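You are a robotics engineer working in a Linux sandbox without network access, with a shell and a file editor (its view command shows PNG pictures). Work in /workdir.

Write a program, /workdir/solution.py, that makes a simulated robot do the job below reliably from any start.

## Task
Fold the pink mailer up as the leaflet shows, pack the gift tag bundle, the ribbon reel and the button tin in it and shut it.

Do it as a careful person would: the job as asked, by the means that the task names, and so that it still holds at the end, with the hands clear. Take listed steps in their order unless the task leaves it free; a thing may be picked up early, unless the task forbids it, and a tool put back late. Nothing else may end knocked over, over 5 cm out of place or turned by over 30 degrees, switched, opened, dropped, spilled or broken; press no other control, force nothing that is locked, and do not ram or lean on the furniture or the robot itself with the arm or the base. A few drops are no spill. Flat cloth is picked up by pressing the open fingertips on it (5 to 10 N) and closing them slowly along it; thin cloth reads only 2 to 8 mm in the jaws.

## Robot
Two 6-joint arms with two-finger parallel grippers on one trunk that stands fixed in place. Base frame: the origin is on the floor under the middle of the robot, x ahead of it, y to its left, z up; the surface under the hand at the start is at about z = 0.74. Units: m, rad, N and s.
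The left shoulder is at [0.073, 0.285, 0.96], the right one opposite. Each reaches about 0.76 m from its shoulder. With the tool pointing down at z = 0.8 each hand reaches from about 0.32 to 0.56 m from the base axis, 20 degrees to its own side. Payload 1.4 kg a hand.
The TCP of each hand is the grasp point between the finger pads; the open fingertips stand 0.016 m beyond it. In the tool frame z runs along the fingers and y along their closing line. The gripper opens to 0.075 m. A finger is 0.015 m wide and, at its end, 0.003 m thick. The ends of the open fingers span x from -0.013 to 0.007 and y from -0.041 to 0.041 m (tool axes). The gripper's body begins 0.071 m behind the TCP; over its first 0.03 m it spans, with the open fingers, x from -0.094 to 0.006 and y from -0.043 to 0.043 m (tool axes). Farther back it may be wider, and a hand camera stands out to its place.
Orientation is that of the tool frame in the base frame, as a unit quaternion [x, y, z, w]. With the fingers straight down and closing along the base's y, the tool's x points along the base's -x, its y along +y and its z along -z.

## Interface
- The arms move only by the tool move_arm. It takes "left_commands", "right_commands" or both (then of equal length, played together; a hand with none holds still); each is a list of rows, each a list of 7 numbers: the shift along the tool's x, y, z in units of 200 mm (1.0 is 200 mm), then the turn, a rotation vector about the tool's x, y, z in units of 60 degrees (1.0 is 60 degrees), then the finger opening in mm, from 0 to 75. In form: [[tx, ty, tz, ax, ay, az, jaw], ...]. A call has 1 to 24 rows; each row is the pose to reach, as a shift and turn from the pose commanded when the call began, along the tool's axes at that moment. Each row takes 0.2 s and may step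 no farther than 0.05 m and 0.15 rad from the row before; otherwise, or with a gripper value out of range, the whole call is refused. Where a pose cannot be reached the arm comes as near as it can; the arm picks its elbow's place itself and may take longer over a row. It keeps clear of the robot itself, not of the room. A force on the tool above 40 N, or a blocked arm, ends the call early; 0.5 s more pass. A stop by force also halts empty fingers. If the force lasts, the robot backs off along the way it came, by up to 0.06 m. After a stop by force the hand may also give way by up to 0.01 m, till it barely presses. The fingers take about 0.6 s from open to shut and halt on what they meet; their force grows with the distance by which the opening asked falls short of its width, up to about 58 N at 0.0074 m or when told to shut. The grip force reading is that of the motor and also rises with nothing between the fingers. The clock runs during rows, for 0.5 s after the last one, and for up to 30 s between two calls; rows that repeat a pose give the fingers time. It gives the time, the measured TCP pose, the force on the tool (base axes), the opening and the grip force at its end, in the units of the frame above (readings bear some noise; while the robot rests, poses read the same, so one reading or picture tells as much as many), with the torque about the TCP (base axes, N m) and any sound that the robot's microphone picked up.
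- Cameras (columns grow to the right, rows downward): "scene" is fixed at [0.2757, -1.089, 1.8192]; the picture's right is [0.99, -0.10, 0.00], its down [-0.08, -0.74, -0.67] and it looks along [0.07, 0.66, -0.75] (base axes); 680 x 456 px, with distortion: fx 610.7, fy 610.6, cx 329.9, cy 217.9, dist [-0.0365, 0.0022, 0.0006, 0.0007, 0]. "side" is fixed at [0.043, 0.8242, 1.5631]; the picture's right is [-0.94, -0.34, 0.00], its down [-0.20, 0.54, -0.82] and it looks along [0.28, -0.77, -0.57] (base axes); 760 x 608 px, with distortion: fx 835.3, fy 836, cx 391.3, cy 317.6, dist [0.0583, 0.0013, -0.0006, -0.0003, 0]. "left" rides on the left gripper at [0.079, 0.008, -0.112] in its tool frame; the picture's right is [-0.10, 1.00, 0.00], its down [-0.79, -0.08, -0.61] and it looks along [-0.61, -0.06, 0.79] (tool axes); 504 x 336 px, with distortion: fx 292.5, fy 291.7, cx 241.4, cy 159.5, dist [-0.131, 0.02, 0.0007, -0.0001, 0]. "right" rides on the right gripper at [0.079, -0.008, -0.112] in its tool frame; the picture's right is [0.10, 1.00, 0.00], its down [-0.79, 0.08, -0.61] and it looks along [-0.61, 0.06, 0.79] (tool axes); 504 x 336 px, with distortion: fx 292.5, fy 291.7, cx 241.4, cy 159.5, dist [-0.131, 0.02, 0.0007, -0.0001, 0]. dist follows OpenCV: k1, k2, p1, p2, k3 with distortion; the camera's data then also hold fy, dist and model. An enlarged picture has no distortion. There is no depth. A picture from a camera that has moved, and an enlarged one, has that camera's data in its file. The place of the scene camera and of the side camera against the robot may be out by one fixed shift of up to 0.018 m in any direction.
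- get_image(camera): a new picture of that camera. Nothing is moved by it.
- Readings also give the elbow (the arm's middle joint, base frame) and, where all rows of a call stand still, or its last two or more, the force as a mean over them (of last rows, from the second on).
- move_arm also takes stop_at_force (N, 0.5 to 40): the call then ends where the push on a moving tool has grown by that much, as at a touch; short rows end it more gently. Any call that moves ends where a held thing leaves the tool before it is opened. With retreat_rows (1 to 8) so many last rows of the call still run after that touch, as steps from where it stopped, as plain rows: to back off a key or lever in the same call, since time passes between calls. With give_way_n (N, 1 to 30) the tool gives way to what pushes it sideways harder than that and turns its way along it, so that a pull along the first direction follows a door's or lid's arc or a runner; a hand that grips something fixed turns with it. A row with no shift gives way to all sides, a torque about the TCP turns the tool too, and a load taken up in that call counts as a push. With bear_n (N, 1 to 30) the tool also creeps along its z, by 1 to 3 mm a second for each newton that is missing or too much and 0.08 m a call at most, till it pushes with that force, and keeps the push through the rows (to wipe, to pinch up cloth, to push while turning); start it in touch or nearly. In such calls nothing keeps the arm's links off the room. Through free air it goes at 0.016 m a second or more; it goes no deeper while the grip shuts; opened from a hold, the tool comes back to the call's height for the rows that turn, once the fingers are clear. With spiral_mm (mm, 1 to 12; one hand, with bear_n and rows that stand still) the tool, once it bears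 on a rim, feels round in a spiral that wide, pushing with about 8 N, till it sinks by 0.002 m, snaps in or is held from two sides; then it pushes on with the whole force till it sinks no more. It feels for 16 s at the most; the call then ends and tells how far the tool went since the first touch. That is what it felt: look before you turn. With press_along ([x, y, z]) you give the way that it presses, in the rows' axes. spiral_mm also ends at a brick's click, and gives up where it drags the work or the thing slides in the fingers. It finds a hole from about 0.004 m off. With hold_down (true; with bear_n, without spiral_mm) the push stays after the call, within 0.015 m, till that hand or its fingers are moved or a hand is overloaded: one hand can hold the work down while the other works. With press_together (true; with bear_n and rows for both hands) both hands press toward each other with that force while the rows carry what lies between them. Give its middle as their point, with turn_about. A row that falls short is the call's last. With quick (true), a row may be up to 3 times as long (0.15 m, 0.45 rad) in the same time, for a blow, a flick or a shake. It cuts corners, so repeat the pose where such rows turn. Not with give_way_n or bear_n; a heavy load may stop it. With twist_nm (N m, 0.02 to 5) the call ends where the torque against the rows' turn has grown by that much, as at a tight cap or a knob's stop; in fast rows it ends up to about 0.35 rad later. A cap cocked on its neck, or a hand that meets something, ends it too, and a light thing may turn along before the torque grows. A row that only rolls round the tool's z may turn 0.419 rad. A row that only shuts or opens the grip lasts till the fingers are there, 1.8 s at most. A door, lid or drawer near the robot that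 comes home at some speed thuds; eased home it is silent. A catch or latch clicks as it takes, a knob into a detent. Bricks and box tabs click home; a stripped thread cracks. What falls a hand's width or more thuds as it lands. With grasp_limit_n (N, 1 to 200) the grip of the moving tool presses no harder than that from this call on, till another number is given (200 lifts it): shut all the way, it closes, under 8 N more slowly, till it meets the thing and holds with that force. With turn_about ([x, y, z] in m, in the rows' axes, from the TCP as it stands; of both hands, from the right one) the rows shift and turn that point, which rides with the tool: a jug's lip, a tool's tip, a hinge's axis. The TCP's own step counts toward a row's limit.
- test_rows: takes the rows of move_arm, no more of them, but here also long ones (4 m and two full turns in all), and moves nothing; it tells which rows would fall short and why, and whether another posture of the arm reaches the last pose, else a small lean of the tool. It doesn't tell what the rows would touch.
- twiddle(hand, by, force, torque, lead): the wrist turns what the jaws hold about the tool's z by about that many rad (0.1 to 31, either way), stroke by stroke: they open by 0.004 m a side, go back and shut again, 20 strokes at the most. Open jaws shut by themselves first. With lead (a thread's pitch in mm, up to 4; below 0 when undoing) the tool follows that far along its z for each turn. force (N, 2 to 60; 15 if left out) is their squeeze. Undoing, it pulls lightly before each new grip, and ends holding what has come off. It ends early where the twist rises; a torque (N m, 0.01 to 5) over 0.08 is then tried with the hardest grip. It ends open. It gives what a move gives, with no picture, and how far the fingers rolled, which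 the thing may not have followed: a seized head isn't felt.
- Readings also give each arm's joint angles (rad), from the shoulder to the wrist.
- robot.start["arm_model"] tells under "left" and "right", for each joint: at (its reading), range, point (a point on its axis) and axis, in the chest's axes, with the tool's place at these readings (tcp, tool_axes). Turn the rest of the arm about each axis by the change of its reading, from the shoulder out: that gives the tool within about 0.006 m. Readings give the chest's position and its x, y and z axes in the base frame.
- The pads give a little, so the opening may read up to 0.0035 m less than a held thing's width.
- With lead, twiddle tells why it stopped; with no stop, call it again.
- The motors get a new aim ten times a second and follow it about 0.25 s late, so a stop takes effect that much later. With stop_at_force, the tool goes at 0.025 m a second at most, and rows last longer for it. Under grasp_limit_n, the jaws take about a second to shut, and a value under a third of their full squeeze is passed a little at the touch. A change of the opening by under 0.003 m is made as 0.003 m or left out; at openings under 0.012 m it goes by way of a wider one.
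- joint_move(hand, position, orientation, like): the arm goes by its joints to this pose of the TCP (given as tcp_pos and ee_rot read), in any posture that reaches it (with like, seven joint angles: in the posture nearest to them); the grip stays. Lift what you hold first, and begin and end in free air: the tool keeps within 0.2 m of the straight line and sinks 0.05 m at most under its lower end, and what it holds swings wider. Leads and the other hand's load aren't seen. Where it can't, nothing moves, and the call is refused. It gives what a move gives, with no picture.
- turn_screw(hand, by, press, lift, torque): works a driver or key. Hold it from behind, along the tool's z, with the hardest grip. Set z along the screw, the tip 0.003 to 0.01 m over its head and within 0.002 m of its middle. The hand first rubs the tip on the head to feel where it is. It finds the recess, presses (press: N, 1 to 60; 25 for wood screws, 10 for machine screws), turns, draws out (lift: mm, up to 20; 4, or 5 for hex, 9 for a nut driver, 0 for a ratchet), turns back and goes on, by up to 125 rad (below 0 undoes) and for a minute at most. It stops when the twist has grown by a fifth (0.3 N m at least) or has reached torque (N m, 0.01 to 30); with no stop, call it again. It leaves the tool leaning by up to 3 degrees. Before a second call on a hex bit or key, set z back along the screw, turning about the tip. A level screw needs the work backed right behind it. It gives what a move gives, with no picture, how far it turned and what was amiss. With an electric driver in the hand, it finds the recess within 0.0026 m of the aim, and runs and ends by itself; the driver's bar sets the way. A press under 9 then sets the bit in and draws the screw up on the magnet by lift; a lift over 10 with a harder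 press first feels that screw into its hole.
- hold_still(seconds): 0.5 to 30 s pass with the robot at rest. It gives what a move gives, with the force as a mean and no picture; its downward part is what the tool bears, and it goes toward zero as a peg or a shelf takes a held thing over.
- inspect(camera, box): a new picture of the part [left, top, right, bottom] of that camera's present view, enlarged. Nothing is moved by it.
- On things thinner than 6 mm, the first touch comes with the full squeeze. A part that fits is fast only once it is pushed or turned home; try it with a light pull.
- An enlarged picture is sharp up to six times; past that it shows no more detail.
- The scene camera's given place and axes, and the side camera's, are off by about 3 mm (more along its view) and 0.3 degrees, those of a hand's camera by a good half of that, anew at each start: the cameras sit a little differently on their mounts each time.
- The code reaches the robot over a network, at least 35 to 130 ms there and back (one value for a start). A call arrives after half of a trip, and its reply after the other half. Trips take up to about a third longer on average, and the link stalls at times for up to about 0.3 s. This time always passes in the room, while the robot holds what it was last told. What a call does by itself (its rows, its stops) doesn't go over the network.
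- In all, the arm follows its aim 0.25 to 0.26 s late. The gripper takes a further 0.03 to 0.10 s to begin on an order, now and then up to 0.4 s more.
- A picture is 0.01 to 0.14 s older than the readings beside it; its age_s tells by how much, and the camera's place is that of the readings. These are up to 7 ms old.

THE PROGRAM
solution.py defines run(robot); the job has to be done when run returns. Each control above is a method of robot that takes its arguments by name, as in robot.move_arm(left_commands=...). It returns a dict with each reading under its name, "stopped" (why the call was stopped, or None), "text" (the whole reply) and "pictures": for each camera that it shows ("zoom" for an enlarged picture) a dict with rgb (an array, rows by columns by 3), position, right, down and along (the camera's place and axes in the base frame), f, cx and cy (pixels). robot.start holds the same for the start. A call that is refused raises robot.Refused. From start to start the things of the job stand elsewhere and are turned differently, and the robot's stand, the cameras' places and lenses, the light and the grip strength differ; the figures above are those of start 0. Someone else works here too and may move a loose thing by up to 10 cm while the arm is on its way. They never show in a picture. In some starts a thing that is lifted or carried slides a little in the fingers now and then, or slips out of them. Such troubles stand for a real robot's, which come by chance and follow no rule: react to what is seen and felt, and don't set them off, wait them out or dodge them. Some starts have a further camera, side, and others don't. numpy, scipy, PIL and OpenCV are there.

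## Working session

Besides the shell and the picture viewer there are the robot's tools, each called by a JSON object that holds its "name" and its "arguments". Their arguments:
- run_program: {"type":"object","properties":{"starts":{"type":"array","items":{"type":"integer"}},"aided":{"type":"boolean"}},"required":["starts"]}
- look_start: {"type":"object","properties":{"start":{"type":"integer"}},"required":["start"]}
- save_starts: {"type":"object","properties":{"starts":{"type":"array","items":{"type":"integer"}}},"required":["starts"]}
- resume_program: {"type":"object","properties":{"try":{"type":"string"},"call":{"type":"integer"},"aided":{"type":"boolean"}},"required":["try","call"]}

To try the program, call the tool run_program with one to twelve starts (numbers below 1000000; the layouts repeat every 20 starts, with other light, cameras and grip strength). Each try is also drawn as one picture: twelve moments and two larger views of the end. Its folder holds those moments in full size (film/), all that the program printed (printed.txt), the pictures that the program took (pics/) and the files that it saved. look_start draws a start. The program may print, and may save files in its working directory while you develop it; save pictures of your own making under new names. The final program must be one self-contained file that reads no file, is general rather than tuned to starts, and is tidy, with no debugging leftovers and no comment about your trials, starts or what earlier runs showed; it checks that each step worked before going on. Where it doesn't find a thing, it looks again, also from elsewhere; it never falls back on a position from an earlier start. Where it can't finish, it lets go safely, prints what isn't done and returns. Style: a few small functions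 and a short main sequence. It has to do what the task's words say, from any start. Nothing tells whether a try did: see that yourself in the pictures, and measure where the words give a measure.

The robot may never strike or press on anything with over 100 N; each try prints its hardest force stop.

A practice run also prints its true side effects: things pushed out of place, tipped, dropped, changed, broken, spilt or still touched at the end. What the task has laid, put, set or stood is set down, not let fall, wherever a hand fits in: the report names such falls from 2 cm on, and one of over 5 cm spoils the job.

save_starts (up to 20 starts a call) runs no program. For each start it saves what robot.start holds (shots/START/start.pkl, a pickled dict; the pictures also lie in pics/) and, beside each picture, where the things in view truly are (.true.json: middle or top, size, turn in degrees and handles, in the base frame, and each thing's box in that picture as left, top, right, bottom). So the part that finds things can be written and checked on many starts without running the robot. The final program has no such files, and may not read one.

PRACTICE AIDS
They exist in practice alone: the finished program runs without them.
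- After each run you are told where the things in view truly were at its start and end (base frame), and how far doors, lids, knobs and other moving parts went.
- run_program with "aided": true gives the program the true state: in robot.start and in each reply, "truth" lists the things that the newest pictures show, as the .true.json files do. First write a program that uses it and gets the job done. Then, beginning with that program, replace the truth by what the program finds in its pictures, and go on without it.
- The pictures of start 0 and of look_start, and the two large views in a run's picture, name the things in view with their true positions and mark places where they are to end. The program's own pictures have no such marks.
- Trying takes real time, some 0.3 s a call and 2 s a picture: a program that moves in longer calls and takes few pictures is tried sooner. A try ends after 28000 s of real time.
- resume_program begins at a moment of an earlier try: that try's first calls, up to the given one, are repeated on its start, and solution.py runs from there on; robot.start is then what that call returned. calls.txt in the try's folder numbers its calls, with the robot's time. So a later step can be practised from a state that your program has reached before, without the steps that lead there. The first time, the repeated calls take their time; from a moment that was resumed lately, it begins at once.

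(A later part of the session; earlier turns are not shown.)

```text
truly, parts that move: pink mailer left front ear turns from 90 (shut) to 0 (open) degrees: -0 at the start, -53.3 to 164.2 on the way, 89.4 at the end; pink mailer front wall turns from 90 (shut) to 0 (open) degrees: 0 at the start, 0 to 154.9 on the way, 90.1 at the end; pink mailer left outer wall turns from 90 (shut) to 0 (open) degrees: -0 at the start, -0 to 90.5 on the way, 89.5 at the end; pink mailer left wall top turns from 90 (shut) to 0 (open) degrees: -0 at the start, -0 to 99.2 on the way, 92.8 at the end; pink mailer left inner wall turns from 90 (shut) to 0 (open) degrees: -0 at the start, -0 to 106.6 on the way, 86.4 at the end; pink mailer left back ear turns from 90 (shut) to 0 (open) degrees: 0 at the start, -35.7 to 156.1 on the way, 89.4 at the end; pink mailer right front ear turns from 90 (shut) to 0 (open) degrees: -0 at the start, -53.3 to 162.3 on the way, 89.4 at the end; pink mailer back wall turns from 90 (shut) to 0 (open) degrees: -0 at the start, -0 to 149.6 on the way, 90.3 at the end
FAILED the button tin is not in sight @ pack/stow/find

start 167: the program ran to its end; ended at 858 s after 577 calls; force stops 0; side effects: none; picture: runs/093_start167/film.png
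truly, at the start (base frame, m): pink mailer middle [0.439, -0.23, 0.741], turned -99.0 degrees; gift tag bundle middle [0.649, 0.014, 0.748], turned -175.0 degrees; pink mailer inside top [0.443, -0.23, 0.743], turned -99.0 degrees; ribbon reel middle [0.337, -0.422, 0.748], turned 146.0 degrees; button tin middle [0.465, -0.52, 0.748], turned 70.0 degrees; pink mailer left front ear middle [0.381, -0.107, 0.741], turned to -0.0 degrees (shut 90.0, open 0.0); pink mailer front wall middle [0.362, -0.217, 0.741], turned to 0.0 degrees (shut 90.0, open 0.0); pink mailer left wall top middle [0.462, -0.081, 0.741], turned to 0.0 degrees (shut 90.0, open 0.0); pink mailer left inner wall middle [0.467, -0.053, 0.741], turned to 0.0 degrees (shut 90.0, open 0.0); pink mailer left outer wall middle [0.458, -0.111, 0.741], turned to -0.0 degrees (shut 90.0, open 0.0); pink mailer right inner wall middle [0.411, -0.406, 0.741], turned to -0.0 degrees (shut 90.0, open 0.0); pink mailer right front ear middle [0.346, -0.329, 0.741], turned to -0.0 degrees (shut 90.0, open 0.0); pink mailer right wall top middle [0.416, -0.378, 0.741], turned to -0.0 degrees (shut 90.0, open 0.0); pink mailer right outer wall middle [0.42, -0.348, 0.741], turned to -0.0 degrees (shut 90.0, open 0.0); pink mailer right back ear middle [0.497, -0.352, 0.741], turned to 0.0 degrees (shut 90.0, open 0.0); pink mailer left back ear middle [0.532, -0.131, 0.741], turned to 0.0 degrees (shut 90.0, open 0.0)
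truly, at the end (base frame, m): pink mailer middle [0.44, 0.001, 0.741], turned -88.0 degrees; pink mailer left wall top middle [0.437, 0.091, 0.794], turned to 93.5 degrees (shut 90.0, open 0.0); pink mailer right wall top middle [0.444, -0.089, 0.794], turned to 93.1 degrees (shut 90.0, open 0.0); pink mailer left outer wall middle [0.436, 0.095, 0.768], turned to 89.5 degrees (shut 90.0, open 0.0); pink mailer right outer wall middle [0.444, -0.092, 0.768], turned to 89.5 degrees (shut 90.0, open 0.0); pink mailer left front ear middle [0.407, 0.09, 0.767], turned to 89.4 degrees (shut 90.0, open 0.0); pink mailer right front ear middle [0.415, -0.09, 0.767], turned to 89.4 degrees (shut 90.0, open 0.0); pink mailer left inner wall middle [0.437, 0.088, 0.768], turned to 85.7 degrees (shut 90.0, open 0.0); pink mailer right inner wall middle [0.444, -0.085, 0.768], turned to 86.1 degrees (shut 90.0, open 0.0); pink mailer left lid wing middle [0.437, 0.081, 0.773], turned to 98.0 degrees (shut 90.0, open 0.0); pink mailer right lid wing middle [0.444, -0.078, 0.773], turned to 97.7 degrees (shut 90.0, open 0.0); pink mailer lid middle [0.441, 0.001, 0.792], turned to 91.1 degrees (shut 90.0, open 0.0); pink mailer tuck flap middle [0.392, -0.001, 0.767], turned to 88.4 degrees (shut 90.0, open 0.0); pink mailer front wall middle [0.389, -0.001, 0.768], turned to 89.1 degrees (shut 90.0, open 0.0); pink mailer back wall middle [0.491, 0.004, 0.768], turned to 91.4 degrees (shut 90.0, open 0.0); mailer leaflet middle [0.799, -0.145, 0.873], turned -90.0 degrees
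truly, parts that move: pink mailer left front ear turns from 90 (shut) to 0 (open) degrees: -0 at the start, -49.8 to 159.3 on the way, 89.4 at the end; pink mailer front wall turns from 90 (shut) to 0 (open) degrees: 0 at the start, 0 to 153.9 on the way, 89.1 at the end; pink mailer left wall top turns from 90 (shut) to 0 (open) degrees: 0 at the start, -0.1 to 99.2 on the way, 93.5 at the end; pink mailer left inner wall turns from 90 (shut) to 0 (open) degrees: 0 at the start, 0 to 108.4 on the way, 85.7 at the end; pink mailer left outer wall turns from 90 (shut) to 0 (open) degrees: -0 at the start, -0 to 90.5 on the way, 89.5 at the end; pink mailer right inner wall turns from 90 (shut) to 0 (open) degrees: -0 at the start, -0.1 to 106.8 on the way, 86.1 at the end; pink mailer right front ear turns from 90 (shut) to 0 (open) degrees: -0 at the start, -49.8 to 160.1 on the way, 89.4 at the end; pink mailer right wall top turns from 90 (shut) to 0 (open) degrees: -0 at the start, -0 to 99 on the way, 93.1 at the end
done
```

```bash
cd /workdir; grep -l "NO SIDE" runs/093*/log.txt; sed -n '/ pack the things/,$p' runs/093_start168/log.txt | cut -c1-170 | grep -v "thing find.*False" | head -90
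```

```text
runs/093_start147/log.txt
runs/093_start163/log.txt
runs/093_start166/log.txt
runs/093_start168/log.txt
runs/093_start175/log.txt
runs/093_start178/log.txt
 304 CK ck4_304 pack the things t=463
 316 look hold/look (422.2 -4.9 -40.9) moved(3.8 -3.9 -0.6) err(-1.5 0.0 0.2) back=89/89 tL=90/81
 322 look pack/look (422.1 -7.2 -40.6) err(0.6 -1.2 0.5) tL=90/81 iL=90/98
 322 CK ck4_322 stow t=475
 326 thing find tag 0.90 (622.0 285.0 -6.0) (633.0 280.0 -7) z8
 326 thing find reel 0.87 (518.0 -333.0 0.0) (522.0 -329.0 -81) z8
 326 thing find tin 0.90 (407.0 -334.0 0.0) (410.0 -328.0 -14) z8
 328 thing sight tag 0.80 (630.0 280.0 -6.0) (633.0 280.0 -7) z8
 335 ~put_in:1570 L (-11 -2 79) e(-1 -2 -1) F(-2 -1 -2) w35.7
 336 ~put_in:1570 L (-9 -1 80) e(1 -1 0) F(-3 0 -2) w35.7
 337 ~put_in:1571 L (-7 -3 26) e(-3 -3 -1) F(-7 -0 2) w35.7
 338 ~put_in:1571 L (-3 -1 27) e(1 -1 0) F(-6 -0 2) w35.7
 339 ~put_in:1573 L (0 -2 10) e(2 -2 4) F(-2 -1 5) w35.7
 340 ~put_in:1573 L (0 -1 10) e(2 -1 4) F(-1 -1 5) w35.7
 341 ~put_in:1573 L (0 -1 10) e(2 -1 3) F(0 -1 6) w35.7
 342 ~put_in:1574 L (-4 -1 5) e(-2 -1 -2) F(-0 -0 4) w42.6
 343 ~put_in:1576 L (-29 214 82) e(1 -1 2) F(-7 -5 -1) w42.6
 347 look stow/look (423.0 -6.9 -40.6) err(0.4 0.5 0.5) tL=90/81 iL=90/98
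 349 covered 2592 tag(-5 -0 11) reel(287 -179 8) tin(201 -252 8)
 350 CK ck4_350 stow t=521
 354 thing find reel 0.83 (517.0 -330.0 0.0) (522.0 -329.0 -81) z8
 354 thing find tin 0.90 (406.0 -332.0 0.0) (410.0 -328.0 -14) z8
 356 thing sight reel 0.88 (524.0 -334.0 0.0) (522.0 -329.0 -81) z8
 363 STOP put_in/carry stopped in row 22 (right hand): the held thing left the tool
 363 ~put_in:1570 R (-22 -99 81) e(0 0 0) F(1 -1 0) w24.9
 364 ~put_in:1574 R (-22 -99 81) e(-0 0 0) F(1 0 0) w56.0
 368 look stow/look (423.0 -7.5 -40.6) moved(0.4 -8.4 -0.0) err(0.8 0.0 0.5) tL=90/81 iL=90/98
 370 covered 2688 tag(-5 -0 11) reel(-19 -149 8) tin(201 -252 8)
 371 CK ck4_371 stow t=552
 375 thing find tin 0.89 (406.0 -332.0 0.0) (410.0 -328.0 -14) z8
 383 thing find reel 0.83 (309.0 -108.0 0.0) (311.0 -106.0 -36) z8
 385 thing sight reel 0.76 (315.0 -103.0 0.0) (311.0 -106.0 -36) z8
 393 covered 9716 tag(105 -2 12) reel(210 -216 8) tin(125 -271 8)
 394 CK ck4_394 stow t=582
 398 thing find tin 0.89 (406.0 -332.0 0.0) (410.0 -328.0 -14) z8
 400 thing sight tin 0.92 (409.0 -333.0 0.0) (410.0 -328.0 -14) z8
 407 ~put_in:1570 R (-10 -42 82) e(0 -2 2) F(-1 -8 -1) w47.0
 408 ~put_in:1570 R (-10 -40 79) e(0 -0 -1) F(-1 -8 -0) w47.0
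 409 ~put_in:1571 R (-6 -67 25) e(-2 1 -2) F(1 7 -3) w47.0
 410 ~put_in:1571 R (-4 -69 26) e(0 -1 -1) F(1 7 -3) w47.0
 411 ~put_in:1573 R (-2 -50 7) e(-0 2 1) F(-0 -3 3) w47.0
 412 ~put_in:1573 R (-1 -50 7) e(1 2 0) F(1 -1 2) w47.0
 413 ~put_in:1573 R (-1 -50 7) e(1 2 0) F(-0 -3 1) w47.0
 414 ~put_in:1574 R (-3 -58 5) e(-1 -5 -2) F(0 -2 1) w54.2
 415 ~put_in:1576 R (-31 -218 81) e(-1 -3 1) F(1 6 -2) w54.2
 425 look stow/look (544.1 -42.0 -18.5) moved(114.4 60.5 22.0) err(98.0 45.0 11.6) base=0/89 tL=90/81 iL=90/98
 427 covered 1716 tag(105 -7 13) reel(250 -229 8) tin(-19 -88 8)
 428 CK ck4_428 stow t=625
 432 thing find tin 0.90 (382.0 -52.0 0.0) (386.0 -47.0 35) z8
 441 look hold/look (532.3 -45.6 -32.3) moved(-10.0 -7.2 -13.8) err(102.0 22.8 0.8) base=0/90 front=110/90 back=94/90
 444 STOP hold/pinch stopped in row 4 (right hand): the arm was blocked (hand on 
 464 look pack/look (538.9 -36.7 -34.8) moved(0.8 11.0 -2.4) err(101.7 0.4 0.3) base=0/90 front=110/91 tL=90/81 iL=90/98
 466 covered 432 tag(106 -7 12) reel(243 -251 8) tin(-18 -97 8)
 467 CK ck4_467 stow t=656
 471 thing find tin 0.90 (382.0 -52.0 0.0) (386.0 -47.0 35) z8
 473 thing sight tin 0.91 (390.0 -44.0 0.0) (386.0 -47.0 35) z8
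 482 covered 460 tag(106 -7 12) reel(243 -251 8) tin(143 -339 8)
 483 CK ck4_483 stow t=680
 487 thing find tin 0.88 (377.0 -340.0 0.0) (379.0 -337.0 35) z8
 489 thing sight tin 0.90 (383.0 -342.0 0.0) (379.0 -337.0 35) z8
 495 ~put_in:1570 R (-7 -40 78) e(3 0 -2) F(-5 -9 -2) w47.3
 496 ~put_in:1570 R (-10 -43 80) e(-0 -3 0) F(1 -1 -4) w47.3
 497 ~put_in:1570 R (-10 -39 81) e(0 1 1) F(5 5 -1) w47.3
 498 ~put_in:1571 R (-3 -65 24) e(1 3 -3) F(5 9 -3) w47.3
 499 ~put_in:1571 R (-6 -70 27) e(-2 -2 -0) F(3 9 -3) w47.3
 500 ~put_in:1571 R (-3 -68 27) e(1 -0 0) F(2 5 -2) w47.3
 501 ~put_in:1573 R (2 -51 9) e(4 1 3) F(-3 -4 3) w47.3
 502 ~put_in:1573 R (1 -50 9) e(3 2 3) F(1 -2 3) w47.3
 503 ~put_in:1573 R (1 -50 9) e(3 2 3) F(3 3 3) w47.3
 504 ~put_in:1574 R (0 -51 9) e(2 1 2) F(3 3 3) w54.2
 505 ~put_in:1576 R (-30 -211 80) e(0 4 -0) F(4 6 -1) w54.2
 515 look stow/look (511.9 61.4 -24.7) moved(-78.1 73.2 10.0) err(55.5 0.0 31.4) base=0/90 front=111/91 tL=90/81 iL=90/98
 516 HEARD pack/in_tray right hand out of reach, approached as far as the arm can row 12 (row 12: the arm would meet the other arm; short by 0.008 m and 0.0 rad)
 518 FAILED a move was cut short @ pack/in_tray/move/play t=722 real=1256 feR=89 iR=85 oR=90 front=91 tR=94 beR=89 back=90 wR=1 feL=89 lid=-0 iL=98 base=90
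```

```bash
cd /workdir; sed -n '/ pack the things/,$p' runs/093_start176/log.txt | cut -c1-170 | tail -52
```

```text
 360 ~put_in:1570 L (-11 -1 79) e(-1 -1 -1) F(6 -1 -2) w36.0
 361 ~put_in:1570 L (-10 0 79) e(0 0 -1) F(0 -1 -4) w36.0
 362 ~put_in:1571 L (-3 -1 30) e(1 -1 3) F(-6 -1 2) w36.0
 363 ~put_in:1571 L (-5 -1 25) e(-1 -1 -2) F(-6 -1 3) w36.0
 364 ~put_in:1571 L (-3 0 27) e(1 0 -0) F(2 -0 -3) w36.0
 365 ~put_in:1573 L (1 -1 10) e(3 -1 4) F(-6 -1 4) w36.0
 366 ~put_in:1573 L (0 0 10) e(2 0 3) F(-3 -1 4) w36.0
 367 ~put_in:1573 L (1 -0 10) e(3 -0 3) F(-8 -1 6) w36.0
 368 ~put_in:1574 L (-2 -0 5) e(-0 -0 -1) F(-4 -1 4) w43.0
 369 ~put_in:1576 L (-32 215 82) e(-2 0 2) F(-8 -5 1) w43.0
 374 look stow/look (423.4 -3.3 -41.2) err(-1.0 0.3 -0.2)
 376 covered 2500 tag(4 -2 11) reel(282 -323 8) tin(359 -182 8)
 377 CK ck4_377 stow t=513
 382 thing find reel 0.69 False (420.0 -431.0 16) z8
 382 thing find tin 0.87 (576.0 -377.0 0.0) (571.0 -375.0 -22) z8
 387 thing find reel 0.79 (417.0 -436.0 0.0) (420.0 -431.0 16) z8
 389 thing sight reel 0.90 (424.0 -435.0 0.0) (420.0 -431.0 16) z8
 395 ~put_in:1570 R (-9 41 80) e(1 1 0) F(-1 -9 -0) w49.0
 396 ~put_in:1571 R (-5 66 27) e(-1 -2 -0) F(-1 -11 0) w49.0
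 397 ~put_in:1571 R (-5 70 28) e(-1 2 1) F(-1 -10 2) w49.0
 398 ~put_in:1571 R (-4 61 21) e(-0 -7 -6) F(0 10 -3) w49.0
 399 ~put_in:1573 R (-5 44 9) e(-3 4 2) F(-1 1 4) w49.0
 400 ~put_in:1573 R (-5 43 8) e(-3 3 2) F(-1 5 2) w49.0
 401 ~put_in:1573 R (-4 43 8) e(-2 3 2) F(-2 9 3) w49.0
 402 ~put_in:1574 R (-2 41 7) e(-0 1 0) F(-2 3 2) w56.0
 404 ~put_in:1576 R (-32 -218 77) e(-2 -3 -3) F(-1 5 -2) w56.0
 409 look stow/look (425.1 2.5 -41.1) err(-0.3 0.6 -0.1)
 411 covered 4604 tag(7 -8 11) reel(-7 34 11) tin(363 -187 8)
 412 CK ck4_412 stow t=561
 417 thing find tin 0.87 (576.0 -377.0 0.0) (571.0 -375.0 -22) z8
 419 thing sight tin 0.95 (577.0 -380.0 0.0) (571.0 -375.0 -22) z8
 425 STOP put_in/carry stopped in row 7 (right hand): the held thing left the tool;
 425 ~put_in:1570 R (286 -193 51) e(0 0 0) F(0 1 0) w23.6
 426 ~put_in:1574 R (286 -193 51) e(-0 0 0) F(-0 0 -1) w53.6
 428 ~put_in:1576 R (-32 -219 82) e(-2 -4 2) F(-1 6 -2) w53.6
 441 look stow/look (367.5 99.6 -53.1) moved(-107.3 43.3 -12.0) err(-1.0 0.1 -0.1)
 443 covered 4680 tag(6 -8 11) reel(-8 34 11) tin(502 -142 8)
 444 CK ck4_444 stow t=600
 449 thing find tin 0.87 (556.0 -386.0 0.0) (552.0 -385.0 -7) z8
 451 thing sight tin 0.95 (557.0 -390.0 0.0) (552.0 -385.0 -7) z8
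 458 HEARD put_in/carry right hand out of reach, approached as far as the arm can row 24 (row 24: the arm would meet the robot's body; short by 0.019 m and 0.017 
 465 HEARD back_off/jaws heard thud
 474 look pack/look (367.8 99.7 -53.0) err(-0.8 0.4 -0.0)
 476 covered 4712 tag(6 -8 11) reel(-8 34 11) tin(15 -216 -686)
 477 CK ck4_477 stow t=640
 482 thing find tin 0.36 False (199.0 -41.0 25) z-686
 487 thing find tin 0.26 False (199.0 -41.0 25) z-686
 492 thing find tin 0.34 False (199.0 -41.0 25) z-686
 497 thing find tin 0.35 False (199.0 -41.0 25) z-686
 502 thing find tin 0.34 False (199.0 -41.0 25) z-686
 507 thing find tin 0.31 False (199.0 -41.0 25) z-686
 510 FAILED the button tin is not in sight @ pack/stow/find t=659 real=1245 flap=-0 tL=93 front=90 wL=-8 iL=86 lid=2 oL=90 tR=94 wR=1 back=90 iR=85 oR=90 base=0
```

```bash
cd /workdir/dev; wc -l *.py; cat main.py
```

```text
    14 bench.py
    31 box.py
   135 cal.py
   323 core.py
   146 dbg.py
    79 dry.py
     4 e1.py
     7 ed.py
    89 geo.py
   102 items.py
   626 job.py
     8 last.py
     8 lay.py
    79 lib0.py
    10 lk.py
     5 lkl.py
   217 main.py
    14 mont.py
    15 off.py
    11 pics.py
    14 plot.py
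    19 t1.py
   206 vis.py
    48 vis0.py
     9 x1.py
     1 x2.py
     8 x3.py
    28 x4.py
     5 x5.py
  2261 total


class Job(Lid):
    """Making room, packing, and the order of the steps."""

    # The tool's lean at the end of the arm's reach, and by how much the jaws may then have to turn a thing.
    STRETCHED = (45, 40)

    def find(self, *names):
        """Finds these things, if need be from several places, and notes any other loose one that shows."""
        self.step_aside(*self.rig.arms)
        missing = list(self.loose)
        for least, y in ((0.78, 0.45), (0.78, 0.18), (0.75, 0.3), (0.72, 0.55), (0.68, 0.3), (0.64, 0.3)):
            cams = self.eyes.around()
            found = {name: find_thing(cams, name, (self.foot / 2 + 0.08, 0, TABLE), (self.foot / 2 - 0.08, 0.7), least) for name in missing}
            self.loose.update({name: T for name, T in found.items() if T is not None})
            missing = [name for name in names if name in missing and found[name] is None]
            if not missing:
                return
            self.rig.move({a: easy(a, np.array([0.33, y * a.sign, 0.97])) for a in self.rig.arms}, free=True)
        raise Failed('the %s is not in sight' % missing[0])

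    def sight(self, arm, name, T, G, jaw):
        """Brings the hand to short of the pose G; gives the place of the thing at T as that hand sees it, or None if it has gone."""
        for _ in range(3):
            short = lifted(G @ pose([0, 0, -0.04]), 0.025)
            self.rig.move({arm: [lifted(short, 0.06), short]}, jaw={arm: jaw}, free=True)
            seen = find_thing([self.eyes.hand(arm)], name, T[:3, 3], (0.03, 0.03))
            if seen is None or gap(seen, T)[0] < 0.02:
                return seen
            G, T = pose((seen - T)[:3, 3]) @ G, seen
        return None

    def shove(self, arm, name, T, target):
        """Slides a thing over the table under the shut fingertips."""
        def over(p, z):
            return easy(arm, np.r_[p[:2], TABLE + TALL + z], -85 * arm.sign)
        rig = self.rig
        T = self.sight(arm, name, T, over(T[:3, 3], 0.01), 60)
        if T is not None:
            way = unit(np.r_[target - T[:2, 3], 0])
            p = T[:3, 3] - 0.004 * way
            rig.move({arm: over(p, 0.02)}, jaw={arm: 0}, wait=2)
            rig.settle([arm], 0.003, 2)
            rig.move({arm: over(p, 0)}, step=0.008)
            rig.move({arm: over(p, 0)}, push={arm: -6 * Z})
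            rig.move({arm: [over(s, 0) for s in np.linspace(p[:2], target, 6)[1:]]}, push={arm: 2 * way - 6 * Z}, step=0.02)
            rig.move({arm: [lifted(arm.tip(), z) for z in (0, 0.015, 0.1)]}, step=0.02)

    def fetch(self, arm, name, target):
        """Brings a far thing nearer between the fingers."""
        if self.pick(arm, name, *self.STRETCHED):
            G = pose([*target, TABLE + 0.004], rot(-Y, self.STRETCHED[0]) @ DOWN)
            if self.rig.move({arm: [lifted(arm.goal, 0.015), lifted(G, 0.015)]}, step=0.02, carry=True):
                self.rig.move({arm: G}, step=0.006)
            self.rig.jaws(arm, 70, grasp_limit_n=200)
            self.rig.move({arm: [lifted(arm.goal, z) for z in (0.03, 0.1)]})

    def put_aside(self, name, y=0.33):
        """Brings a thing to a free spot within easy reach, so far to its own side."""
        T = self.loose[name]
        arm = self.left if T[1, 3] > 0 else self.right
        others = [P[:2, 3] for n, P in self.loose.items() if n != name]
        far = np.linalg.norm((T[:3, 3] - arm.points[0])[:2]) > 0.56 and self.grasp(arm, name, T, *self.STRETCHED) is not None

        def room(spot):
            way = np.linspace(T[:2, 3], spot, 8)[2:]
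            return min([0.085] + [np.linalg.norm(way - p, axis=1).min() for p in others]) - 0.05 * np.linalg.norm(spot - T[:2, 3])
        first, last = (0.42, 0.48) if far else (0.37, 0.48) if name == TAGS else (0.3, 0.52)
        target = max((np.array([x, y * arm.sign]) for x in np.linspace(max(self.foot - 0.355, first), last, 9)), key=room)
        if far:
            self.fetch(arm, name, target)
        else:
            self.shove(arm, name, T, target)

    def make_room(self):
        """Slides the things that lie where the folding goes on to the sides."""
        def clear():
            self.find(*THINGS)
            inside[:] = [name for name, T in self.loose.items()
                         if abs(T[1, 3]) < np.interp(T[0, 3] - self.station, (-0.16, -0.12, 0.16, 0.2), (0.26, 0.3, 0.3, 0.25))]
            return not inside
        inside = []
        self.until(clear, lambda: self.put_aside(max(inside, key=lambda name: abs(self.loose[name][1, 3]))), 'there is no room to fold', tries=7)

    def lay_out(self):
        """Finds the blank, learns how arms and cameras truly stand, and lays the blank before the robot."""
        self.step_aside(*self.rig.arms)
        self.B = self.eyes.survey(find_mailer(self.eyes.around(), {}), [((-40, 110, 130), -20, 10, 0), ((0, 110, 80), -70, 20, 0), ((-30, 110, 90), 0, 0, 40)])
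        self.step_aside(*self.rig.arms, jaw=0)
        self.eyes.align(self.B)
        self.foot = find_leaflet(self.eyes.around())
        self.station = np.interp(self.foot, (0.55, 0.62, 0.72, 0.8), (0.4, 0.42, 0.42, 0.46))
        self.askew = 48 * (self.foot < 0.635)
        self.loose = dict.fromkeys(THINGS)
        self.make_room()
        self.lay(-3)
        self.B = self.eyes.survey(self.B, [((-30, 110, 80), 0, 0, 40), ((-40, 120, 70), 35, 0, 0), ((40, 110, 50), 0, 35, 0),
                                           ((-60, 100, 70), -90, 5, 15), ((-20, 150, 100), 0, 10, 0), ((0, 100, 40), -40, 40, 0)])
        self.stand_by(*self.rig.arms)
        self.eyes.align(self.B)

    def grasp(self, arm, name, T, lean, slack=0):
        """The best tool pose to take a thing by, or None if there is none."""
        options = []
        turns = [(heading(T) + end + d, abs(d)) for end in (0, 180) for d in np.arange(-slack, slack + 1, 10)]
        for yaw, skew in turns if name == TAGS else [(-arm.sign * yaw, 0) for yaw in range(-45, 136, 15)]:
            G = pose(T[:3, 3], rot(Z, yaw)) @ pose([0, 0, 0.004], rot(-Y, lean) @ DOWN)
            q, (off, askew) = arm.solve(lifted(G, 0.04), arm.rest)
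            ease = np.r_[q - arm.range[:, 0], arm.range[:, 1] - q, q[2] - 0.45, 0.5].min()
            fingers = app(G, [[0, y, 0] for y in (-0.04, 0.04)])
            room = min([np.linalg.norm(fingers - P[:3, 3], axis=1).min() for n, P in self.loose.items() if n != name] + [0.05])
            body = app(G, [[0.09, 0, -0.14], [-0.098, 0, -0.073], [-0.044, 0, -0.19], [0, 0.05, -0.03], [0, -0.05, -0.03]])
            clear = self.angles['front'] < 45 or (np.abs(app(inv(self.B), body)[:, :2]) > [0.09, 0.15]).any(1).all()
            if off < 0.001 and askew < 0.03 and ease > 0.17 and room > 0.036 and clear and body[:, 0].min() > 0.19:
                options.append((ease + 20 * room - 0.001 * abs(heading(G @ pose(R=DOWN))) - 0.008 * skew, G))
        return max(options, key=lambda o: o[0])[1] if options else None

    def pick(self, arm, name, *how):
        """Takes a thing off the table. True if the hand holds it."""
        rig, T, width = self.rig, self.loose[name], THINGS[name][0]
        T = self.sight(arm, name, T, self.grasp(arm, name, T, *how), 72)
        G = None if T is None else self.grasp(arm, name, T, *how)
        if G is not None:
            rig.move({arm: lifted(G, 0.03)})
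            rig.settle([arm], 0.002, 2)
            rig.move({arm: G}, step=0.008)
            rig.jaws(arm, width + 12)
            rig.jaws(arm, 0, 4, grasp_limit_n=18)
            if abs(arm.width - width + 1.5) < 4:
                return True
            rig.jaws(arm, 72, grasp_limit_n=200)
        rig.move({arm: [lifted(arm.goal, z) for z in (0.02, 0.08)]})
        return False

    def put_in(self, arm, name, side, yaw, lean):
        """Carries a thing round the open lid and sets it down in the tray's middle, or a finger's width from the side wall that it has touched."""
        def place(u, v, z, mirror=side * arm.sign):
            return self.at(arm, (u, v * mirror, z), yaw, lean * (yaw == 0), lean * (yaw != 0))

        def carry(path, step):
            if rig.move({arm: path}, step=step, carry=True) and arm.width > width - 8:
                rig.settle([arm], 0.002, 2)
                return True
        rig, width, v = self.rig, THINGS[name][0], 40
        way = [place(-30, 215, 80, 1), place(-22, 120, 82, 1)]
        if (carry([lifted(arm.goal, 0.015), lifted(arm.goal, 0.04), *way, place(-10, v, 80)], 0.025)
                and carry([place(-7, v, 45), place(-5, 45, 29), place(-4, 68, 27)], 0.006)):
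            v = 1000 * abs(app(inv(self.B), arm.tip()[:3, 3])[1]) - (16 if side == arm.sign else 21)
            carry([place(-3, v + 6, 14), place(-2, v, 9), place(-2, v, 6.5)], 0.005)
        rig.jaws(arm, width + 6, grasp_limit_n=200)
        if app(inv(self.B), arm.goal[:3, 3])[2] < 0.06:
            rig.move({arm: [lifted(arm.goal, 0.018), place(-7, v, 45), place(-12, v, 80), *way[::-1]]}, step=0.015)
        self.B = self.B @ pose(0.008 * side * Y)

    def in_tray(self):
        """Looks into the tray from above. True if more lies in it than before."""
        arm, before = self.left if heading(self.B) > 0 else self.right, self.filled
        over = [self.at(arm, (-26, v, 115), 90, 12, 6) for v in (190, 60)]
        self.rig.move({arm: over}, jaw={arm: 75}, free=True)
        self.filled = covered(self.eyes.hand(arm), self.B)
        self.rig.move({arm: over[0]}, free=True)
        return self.filled > before + 700

    def stow(self, name, side):
        """Packs a thing, or first brings it to where it can be taken. The mailer is turned so that the wrist stays clear of the open lid."""
        yaw, lean = (0, 33) if name == TAGS else (90, 23)
        self.find(name)
        T = self.loose[name]
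        arm = self.left if T[1, 3] > 0 else self.right
        sign = -arm.sign if name == TAGS else arm.sign
        if heading(self.B) * sign < 28:
            self.hold(self.left if sign > 0 else self.right, turn=40 * sign)
            self.let_go()
            self.look()
        if self.grasp(arm, name, T, lean) is None:
            self.put_aside(name, 0.26 if abs(T[1, 3]) > 0.3 else 0.33)
        elif self.pick(arm, name, lean):
            self.taken = True
            self.put_in(arm, name, side, yaw, lean)
            self.stand_by(*self.rig.arms, off=240)
            self.look()

    def pack(self):
        self.hold(self.right, turn=-40)
        self.let_go()
        self.look()
        self.filled = 0
        for name, side in zip(THINGS, (0, 1, -1)):
            self.taken = False
            self.until(lambda: self.taken and self.in_tray(), lambda: self.stow(name, side), 'the %s does not get into the mailer' % name, tries=7)
            del self.loose[name]
        self.stand_by(*self.rig.arms)

    def steps(self):
        return [('lay the blank out', self.lay_out), ('fold the front and back walls', self.fold_walls), ('fold the ears', self.fold_ears),
                ('fold the side walls', self.fold_sides), ('pack the things', self.pack), ('fold the wings', self.fold_wings), ('shut the lid', self.shut)]

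    def withdraw(self):
        """Opens both hands and lifts them clear."""
        for arm in self.rig.arms:
            try:
                self.back_off(arm)
            except (Failed, self.rig.robot.Refused):
                pass


def run(robot):
    job = Job(robot)
    steps = job.steps()
    try:
        while steps:
            steps[0][1]()
            del steps[0]
    except (Failed, robot.Refused) as trouble:
        job.withdraw()
        print('Stopped: %s. Not done: %s.' % (trouble, ', '.join(name for name, _ in steps)))
```

```bash
cd /workdir/dev; cat core.py box.py
```

```text
import re
from contextlib import suppress
import numpy as np
import cv2
from scipy.optimize import least_squares

X, Y, Z = np.eye(3)
SIDES = ('left', 'right')
DOWN = np.diag([-1., 1, -1])


def unit(v):
    v = np.asarray(v, float)
    return v / np.linalg.norm(v)


def expm(v):
    return cv2.Rodrigues(np.asarray(v, float))[0]


def logm(R):
    return cv2.Rodrigues(np.ascontiguousarray(R[:3, :3]))[0].ravel()


def rot(axis, deg):
    return expm(unit(axis) * np.radians(deg))


def pose(p=(0, 0, 0), R=np.eye(3)):
    T = np.eye(4)
    T[:3, :3], T[:3, 3] = R, p
    return T


def inv(T):
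    return pose(-T[:3, :3].T @ T[:3, 3], T[:3, :3].T)


def app(T, p):
    return np.asarray(p, float) @ T[:3, :3].T + T[:3, 3]


def about(point, R):
    return pose(point - R @ point, R)


def nudge(x, centre=np.zeros(3)):
    return pose(x[:3]) @ about(centre, expm(x[3:6]))


def blend(A, B, s):
    return pose(A[:3, 3] + s * (B[:3, 3] - A[:3, 3]), A[:3, :3] @ expm(s * logm(inv(A) @ B)))


def gap(A, B):
    return np.linalg.norm(B[:3, 3] - A[:3, 3]), np.linalg.norm(logm(inv(A) @ B))


def heading(T):
    return np.degrees(logm(T)[2])


def spread(poses, step, turn):
    """Places along a list of poses, counted in poses, that lie at most a step and a turn apart."""
    counts = [max(1, int(np.ceil(max(np.divide(gap(A, B), (step, turn))) - 1e-6))) for A, B in zip(poses, poses[1:])]
    return np.concatenate([i + np.arange(1, n + 1) / n for i, n in enumerate(counts)])


def between(poses, s):
    i = min(int(s), len(poses) - 2)
    return blend(poses[i], poses[i + 1], s - i)


def divide(A, targets, step, turn):
    return [between([A] + targets, s) for s in spread([A] + targets, step, turn)]


def quat_matrix(q):
    q = unit(q)
    return expm(unit(q[:3]) * 2 * np.arccos(np.clip(q[3], -1, 1)))


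class Failed(Exception):
    pass


class Halted(Failed):
    pass


JOINTS = [0, 1, 3, 4, 5, 6]
STIFF = np.array([80., 80, 80, 10, 10, 10])
FLEX = np.array([0, 0.04, 0.06, 0.12, 0.12, 0])
BORNE = np.triu(np.ones((4, 4)))[[0, 0, 1, 2, 3, 3]] * [14.4, 9.6, 4.6, 9.3]
TIP = pose([0, 0, 0.016])
MARGIN = np.array([0.08, 0.08, 0.08, 0.15, 0.1, 0.1])


class Arm:
    load = np.zeros(6)

    def __init__(self, start, side):
        m = start['arm_model'][side]
        chest = np.array(start['chest position'])
        self.side, self.tag, self.sign = side, side[0].upper(), 1 if side == 'left' else -1
        self.rest = np.radians([-10 * self.sign, 50, 90, 40, 90, 0])
        self.zero = np.array(m['at'])[JOINTS]
        self.range = np.array(m['range'])[JOINTS]
        self.points = np.array(m['point'])[JOINTS] + chest
        self.axes = np.array([unit(m['axis'][j]) for j in JOINTS])
        self.home = pose(np.array(m['tcp']) + chest, expm(logm(np.array(m['tool_axes']).T)))
        self.offset, self.seat = np.zeros(6), np.zeros(3)
        self.mount = np.eye(4)
        self.trim = np.zeros((2, 6))
        self.jaw = 1000 * start[side + '_finger_gap']
        self.update(start)
        self.cmd, self.qc = self.read.copy(), self.q.copy()
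        self.goal = self.tip()

    def update(self, reply):
        s = self.side
        self.posture = dict(position=reply[s + '_tcp_pos'], orientation=reply[s + '_ee_rot'], like=reply[s + '_joint angles'])
        self.read = pose(reply[s + '_tcp_pos'], quat_matrix(reply[s + '_ee_rot']))
        self.q = np.array(reply[s + '_joint angles'])[JOINTS]
        self.q = (self.q + self.ik(self.read, self.q, limits=False)[0]) / 2
        self.force = np.array(reply[s + '_contact_force'])
        self.width = 1000 * reply[s + '_finger_gap']

    def row(self, T, jaw):
        D = inv(self.cmd) @ T
        return [float(x) for x in (*D[:3, 3] / 0.2, *logm(D) / np.radians(60), np.clip(jaw, 0, 75))]

    def chain(self, q):
        T, P, A = np.eye(4), [], []
        for p, a, d in zip(self.points, self.axes, q - self.zero):
            P.append(app(T, p))
            A.append(T[:3, :3] @ a)
            T = T @ about(p, expm(a * d))
        return T @ self.home, np.array(P), np.array(A)

    def fk(self, q):
        return self.chain(q)[0]

    def ik(self, T, q, limits=True, tool=np.eye(4), offset=0):
        """Joint angles for a pose; at a joint's end the place is kept and the turn gives."""
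        w = np.array([1, 1, 1, .03, .03, .03])
        lo, hi = self.range[:, 0] + MARGIN, self.range[:, 1] - MARGIN
        for _ in range(50):
            C, P, A = self.chain(q + offset)
            C = C @ tool
            e = np.r_[T[:3, 3] - C[:3, 3], logm(T[:3, :3] @ C[:3, :3].T)] * w
            J = np.vstack([np.cross(A, C[:3, 3] - P).T, A.T]) * w[:, None]
            d = np.linalg.solve(J.T @ J + 5e-6 * np.eye(6), J.T @ e)
            if limits:
                J[:, ((q <= lo) & (d < 0)) | ((q >= hi) & (d > 0))] = 0
                d = np.linalg.solve(J.T @ J + 5e-6 * np.eye(6), J.T @ e)
            if np.abs(d).max() < 2e-4:
                break
            q = q + d * min(1, 0.3 / np.abs(d).max())
            if limits:
                q = np.clip(q, lo, hi)
        return q, (np.linalg.norm(e[:3]), np.linalg.norm(e[3:]) / w[3])

    def weight(self, q):
        """The moment of the arm's own weight on each joint."""
        T, P, A = self.chain(q)
        places = np.array([(P[1] + P[2]) / 2, (P[2] + P[3]) / 2, (P[3] + P[4]) / 2, app(T, [-.044, 0, -.11])])
        d = places - P[:, None]
        return ((A[:, 1:2] * d[..., 0] - A[:, :1] * d[..., 1]) * BORNE).sum(1)

    def bend(self, q):
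        return self.offset + FLEX * self.weight(q) / STIFF

    def true(self, q):
        return pose(self.seat) @ self.fk(q + self.bend(q))

    def tip(self, q=None):
        return self.true(self.q if q is None else q) @ TIP

    def solve(self, T, q=None):
        q = self.q if q is None else q
        for _ in range(2):
            q, error = self.ik(pose(-self.seat) @ T, q, tool=TIP, offset=self.bend(q))
        return q, error

    def lag(self, q):
        """How far each joint trails its command, going down and going up; friction grows with the weight borne."""
        width = np.array([0.38, 0.43, 0.4, 1.45, 1.2, 1.05]) + 0.125 * np.abs(self.weight(q)) * [0, 1, 1, 0, 0, 0]
        return np.radians(np.array([-width, width]) + [0, -0.12, -0.14, 0, 0, 0]) + self.trim

    def plan(self, path, push):
        """Joint commands that carry the fingertip along path despite the joints' friction."""
        out, q, at = [], self.q, self.q.copy()
        for T, F in zip(path, push):
            q, e = self.solve(T, q)
            if e[0] > 0.004 or e[1] > 0.6:
                raise Halted('the %s hand cannot reach %s' % (self.side, T[:3, 3].round(3)))
            s = np.clip((q - at) / np.radians(0.35), -1, 1)
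            _, P, A = self.chain(q)
            load = (np.cross(A, T[:3, 3] - self.seat - P) @ F[:3] + A @ F[3:]) / STIFF * 1.12
            lag = self.lag(q)
            at = np.where(np.abs(s) == 1, q, at)
            out.append(q + lag.mean(0) + s * (lag[1] - lag[0]) / 2 + load)
        self.want, self.way, self.load = q, s, F
        return out


class Rig:
    def __init__(self, robot):
        self.robot = robot
        self.arms = [Arm(robot.start, s) for s in SIDES]
        self.clicks = 0

    def note(self, reply):
        for a in self.arms:
            a.update(reply)
        self.clicks += 'click' in str(reply.get('heard'))

    def anchor(self, arm):
        """Makes the pose where a hand stands its commanded pose, which is unknown after a row fell short."""
        arm.cmd, arm.qc = arm.read.copy(), arm.q.copy()
        with suppress(self.robot.Refused):
            self.note(self.robot.joint_move(hand=arm.side, **arm.posture))

    def play(self, commands, jaws={}, carry=False, **options):
        """Sends joint commands {arm: [q, ...]} of equal length as rows. False: what was carried has slipped."""
        arms, commands = list(commands), {a: np.clip(q, *(a.range + [0.025, -0.025]).T) for a, q in commands.items()}
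        todo = [{a: (a.fk(q[i]), jaws[a][i] if a in jaws else a.jaw) for a, q in commands.items()} for i in range(len(commands[arms[0]]))]
        while todo:
            rows, last = [], {a: a.cmd for a in arms}
            for i, aim in enumerate(todo):
                k = max(int(max(np.divide(gap(last[a], aim[a][0]), (0.049, 0.147)))) + 1 for a in arms)
                if len(rows) + k > 24:
                    break
                rows += [(i, {a: (blend(last[a], aim[a][0], (j + 1) / k), aim[a][1]) for a in arms}) for j in range(k)]
                last = {a: aim[a][0] for a in arms}
            reply = self.robot.move_arm(**{a.side + '_commands': [a.row(*r[a]) for _, r in rows] for a in arms}, **options)
            self.note(reply)
            stop = reply['stopped'] or next((k for k in reply if 'out of reach' in k), None)
            done = min(int(re.search(r'row (\d+)', stop + ' row 99')[1]), len(rows)) if stop else len(rows)
            for a in arms:
                a.cmd, a.jaw = rows[done - 1][1][a]
                a.qc = commands[a][-1]
            todo = todo[rows[done - 1][0] + 1:]
            if stop:
                for a in self.arms:
                    if reply['stopped']:
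                        a.cmd, a.qc = a.read.copy(), a.q.copy()
                    elif a in arms:
                        self.anchor(a)
                if carry or 'left the tool' not in stop:
                    for a in arms:
                        a.goal, a.load = a.tip(), np.zeros(6)
                    if 'left the tool' in stop:
                        return False
                    raise Halted('a move was cut short')
                if not todo:
                    return self.play({a: q[-1:] for a, q in commands.items()}, **options)
        for a in arms:
            a.qc = commands[a][-1]
        return True

    def move(self, paths, step=0.035, turn=0.12, jaw={}, push={}, free=False, wait=0, **options):
        """Carries each arm's fingertip through its poses; jaw is an opening or one per pose, push a force on the work."""
        paths = {a: [a.goal] + (p if isinstance(p, list) else [p]) for a, p in paths.items()}
        places = {a: spread(p, step, turn) for a, p in paths.items()}
        n = max(map(len, places.values()))
        before, commands, jaws = {a: a.q for a in paths}, {}, {}
        for a, p in paths.items():
            s = np.interp(np.linspace(0, 1, n + 1)[1:], np.linspace(0, 1, len(places[a]) + 1), np.r_[0, places[a]])
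            dense = [between(p, x) for x in s]
            loads = [a.load] + (push[a] if isinstance(push.get(a), list) else [push.get(a, np.zeros(6))] * (len(p) - 1))
            loads = np.array([np.r_[F, np.zeros(6 - len(F))] for F in loads])
            commands[a] = a.plan(dense, np.array([np.interp(s, range(len(p)), F) for F in loads.T]).T)
            j = jaw.get(a, a.jaw)
            jaws[a] = list(np.interp(s, range(len(p)), [a.jaw, *j])) if np.ndim(j) else [j] * n
            commands[a] += commands[a][-1:] * wait
            jaws[a] += jaws[a][-1:] * wait
        for a, p in paths.items():
            a.goal = p[-1]
        ok = self.play(commands, jaws, **options)
        if ok and free:
            for a in paths:
                for j in np.flatnonzero((np.abs(a.way) == 1) & ((a.q - before[a]) * a.way > np.radians(0.3))):
                    k = int(a.way[j] > 0)
                    a.trim[k, j] += 0.15 * np.clip(a.qc[j] - a.q[j] - a.lag(a.q)[k, j], -0.01, 0.01)
        return ok

    def jaws(self, arm, opening, rows=2, **options):
        """Opens or shuts a hand where it stands."""
        self.play({arm: [arm.qc] * rows}, {arm: [opening] * rows}, **options)

    def settle(self, arms, tol=0.0015, tries=3):
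        for _ in range(tries):
            off = [a for a in arms if gap(a.tip(), a.goal)[0] > tol]
            if not off:
                return
            commands = {}
            for a in off:
                T, P, A = a.chain(a.q + a.offset)
                p = a.tip()[:3, 3]
                J = np.cross(A, p - a.seat - P).T
                held, lag = a.qc - a.q, a.lag(a.q)
                e = a.solve(a.goal)[0] - a.q
                w = np.where(np.abs(e) > np.radians(0.2), 1, 0.05) * np.array([1, .6, .6, 1.5, 2, 0])
                e = w * np.linalg.solve(J @ (J * w).T + 1e-4 * np.eye(3), a.goal[:3, 3] - p).dot(J)
                e *= min(1, 0.025 / np.abs(e).max())
                s = np.sign(e) * (np.abs(e) > np.radians(0.08))
                lead = np.where(s > 0, np.maximum(lag[1], held), np.minimum(lag[0], held))
                aim = np.where(s != 0, a.q + 0.75 * e + lead, a.q + 0.7 * held)
                commands[a] = [aim - 0.25 * s * np.abs(lead - held), aim]
            self.play(commands)


def project(cam, P):
    V = (np.asarray(P, float) - cam['position']) @ np.array([cam['right'], cam['down'], cam['along']]).T
    x, y = V[..., 0] / V[..., 2], V[..., 1] / V[..., 2]
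    if 'dist' in cam:
        k1, k2, p1, p2, k3 = cam['dist']
        r = x * x + y * y
        g = 1 + k1 * r + k2 * r * r + k3 * r ** 3
        x, y = x * g + 2 * p1 * x * y + p2 * (r + 2 * x * x), y * g + p1 * (r + 2 * y * y) + 2 * p2 * x * y
    return np.stack([cam['f'] * x + cam['cx'], cam.get('fy', cam['f']) * y + cam['cy']], -1)


def mirrored(half):
    return half + [(u, -v) for u, v in half[::-1]]


CARD = 0.003
PANELS = {
    'base': (None, (51.3, 0), (-1, 0), mirrored([(-51.3, 93.2), (51.3, 93.2)])),
    'front': ('base', (-51.3, 0), (-1, 0), mirrored([(-94.2, 0), (-95.6, 5.3), (-99.4, 9.1), (-104.7, 10.5), (-104.7, 91), (-51.3, 91)])[:-1]),
    'back': ('base', (51.3, 0), (1, 0), mirrored([(51.3, 91), (104.7, 91)])),
    'lid': ('back', (104.7, 0), (1, 0), mirrored([(104.7, 83), (205, 83)])),
    'flap': ('lid', (204, 0), (1, 0), mirrored([(204, 78), (230, 78), (241, 75), (249, 67), (252, 56)]))}
for tag, s in (('L', 1), ('R', -1)):
    ear = [(102.2, 90), (100.5, 112.7), (86, 138), (57.3, 138), (54.3, 134.3), (54.3, 90)]
    for name, parent, hinge, outline in (
            ('front ear', 'front', 90, [(-u, v) for u, v in ear]),
            ('back ear', 'back', 90, ear),
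            ('outer', 'base', 93.2, [(-53.2, 93.2), (-53.2, 146.3), (53.2, 146.3), (53.2, 93.2)]),
            ('top', 'outer' + tag, 146.3, [(-49, 146.3), (-49, 153.3), (49, 153.3), (49, 146.3)]),
            ('inner', 'top' + tag, 153.3, [(-49, 153.3), (-46, 204.7), (46, 204.7), (49, 153.3)]),
            ('wing', 'lid', 82, [(108.7, 82), (111, 94.3), (119, 105), (133.8, 116.5), (150, 125.8), (183.5, 125.8), (198, 82)])):
        PANELS[name + tag] = (parent, (0, s * hinge), (0, s), [(u, s * v) for u, v in outline])


def frames(angles):
    """Where each panel lies in the mailer's frame for these hinge angles (degrees); the base's own is its tilt off the table."""
    F = {}
    for name, (parent, hinge, out, _) in PANELS.items():
        F[name] = F.get(parent, np.eye(4)) @ about(np.r_[hinge, 1.5] / 1000, rot(np.cross([*out, 0], Z), angles.get(name, 0)))
    return F
```

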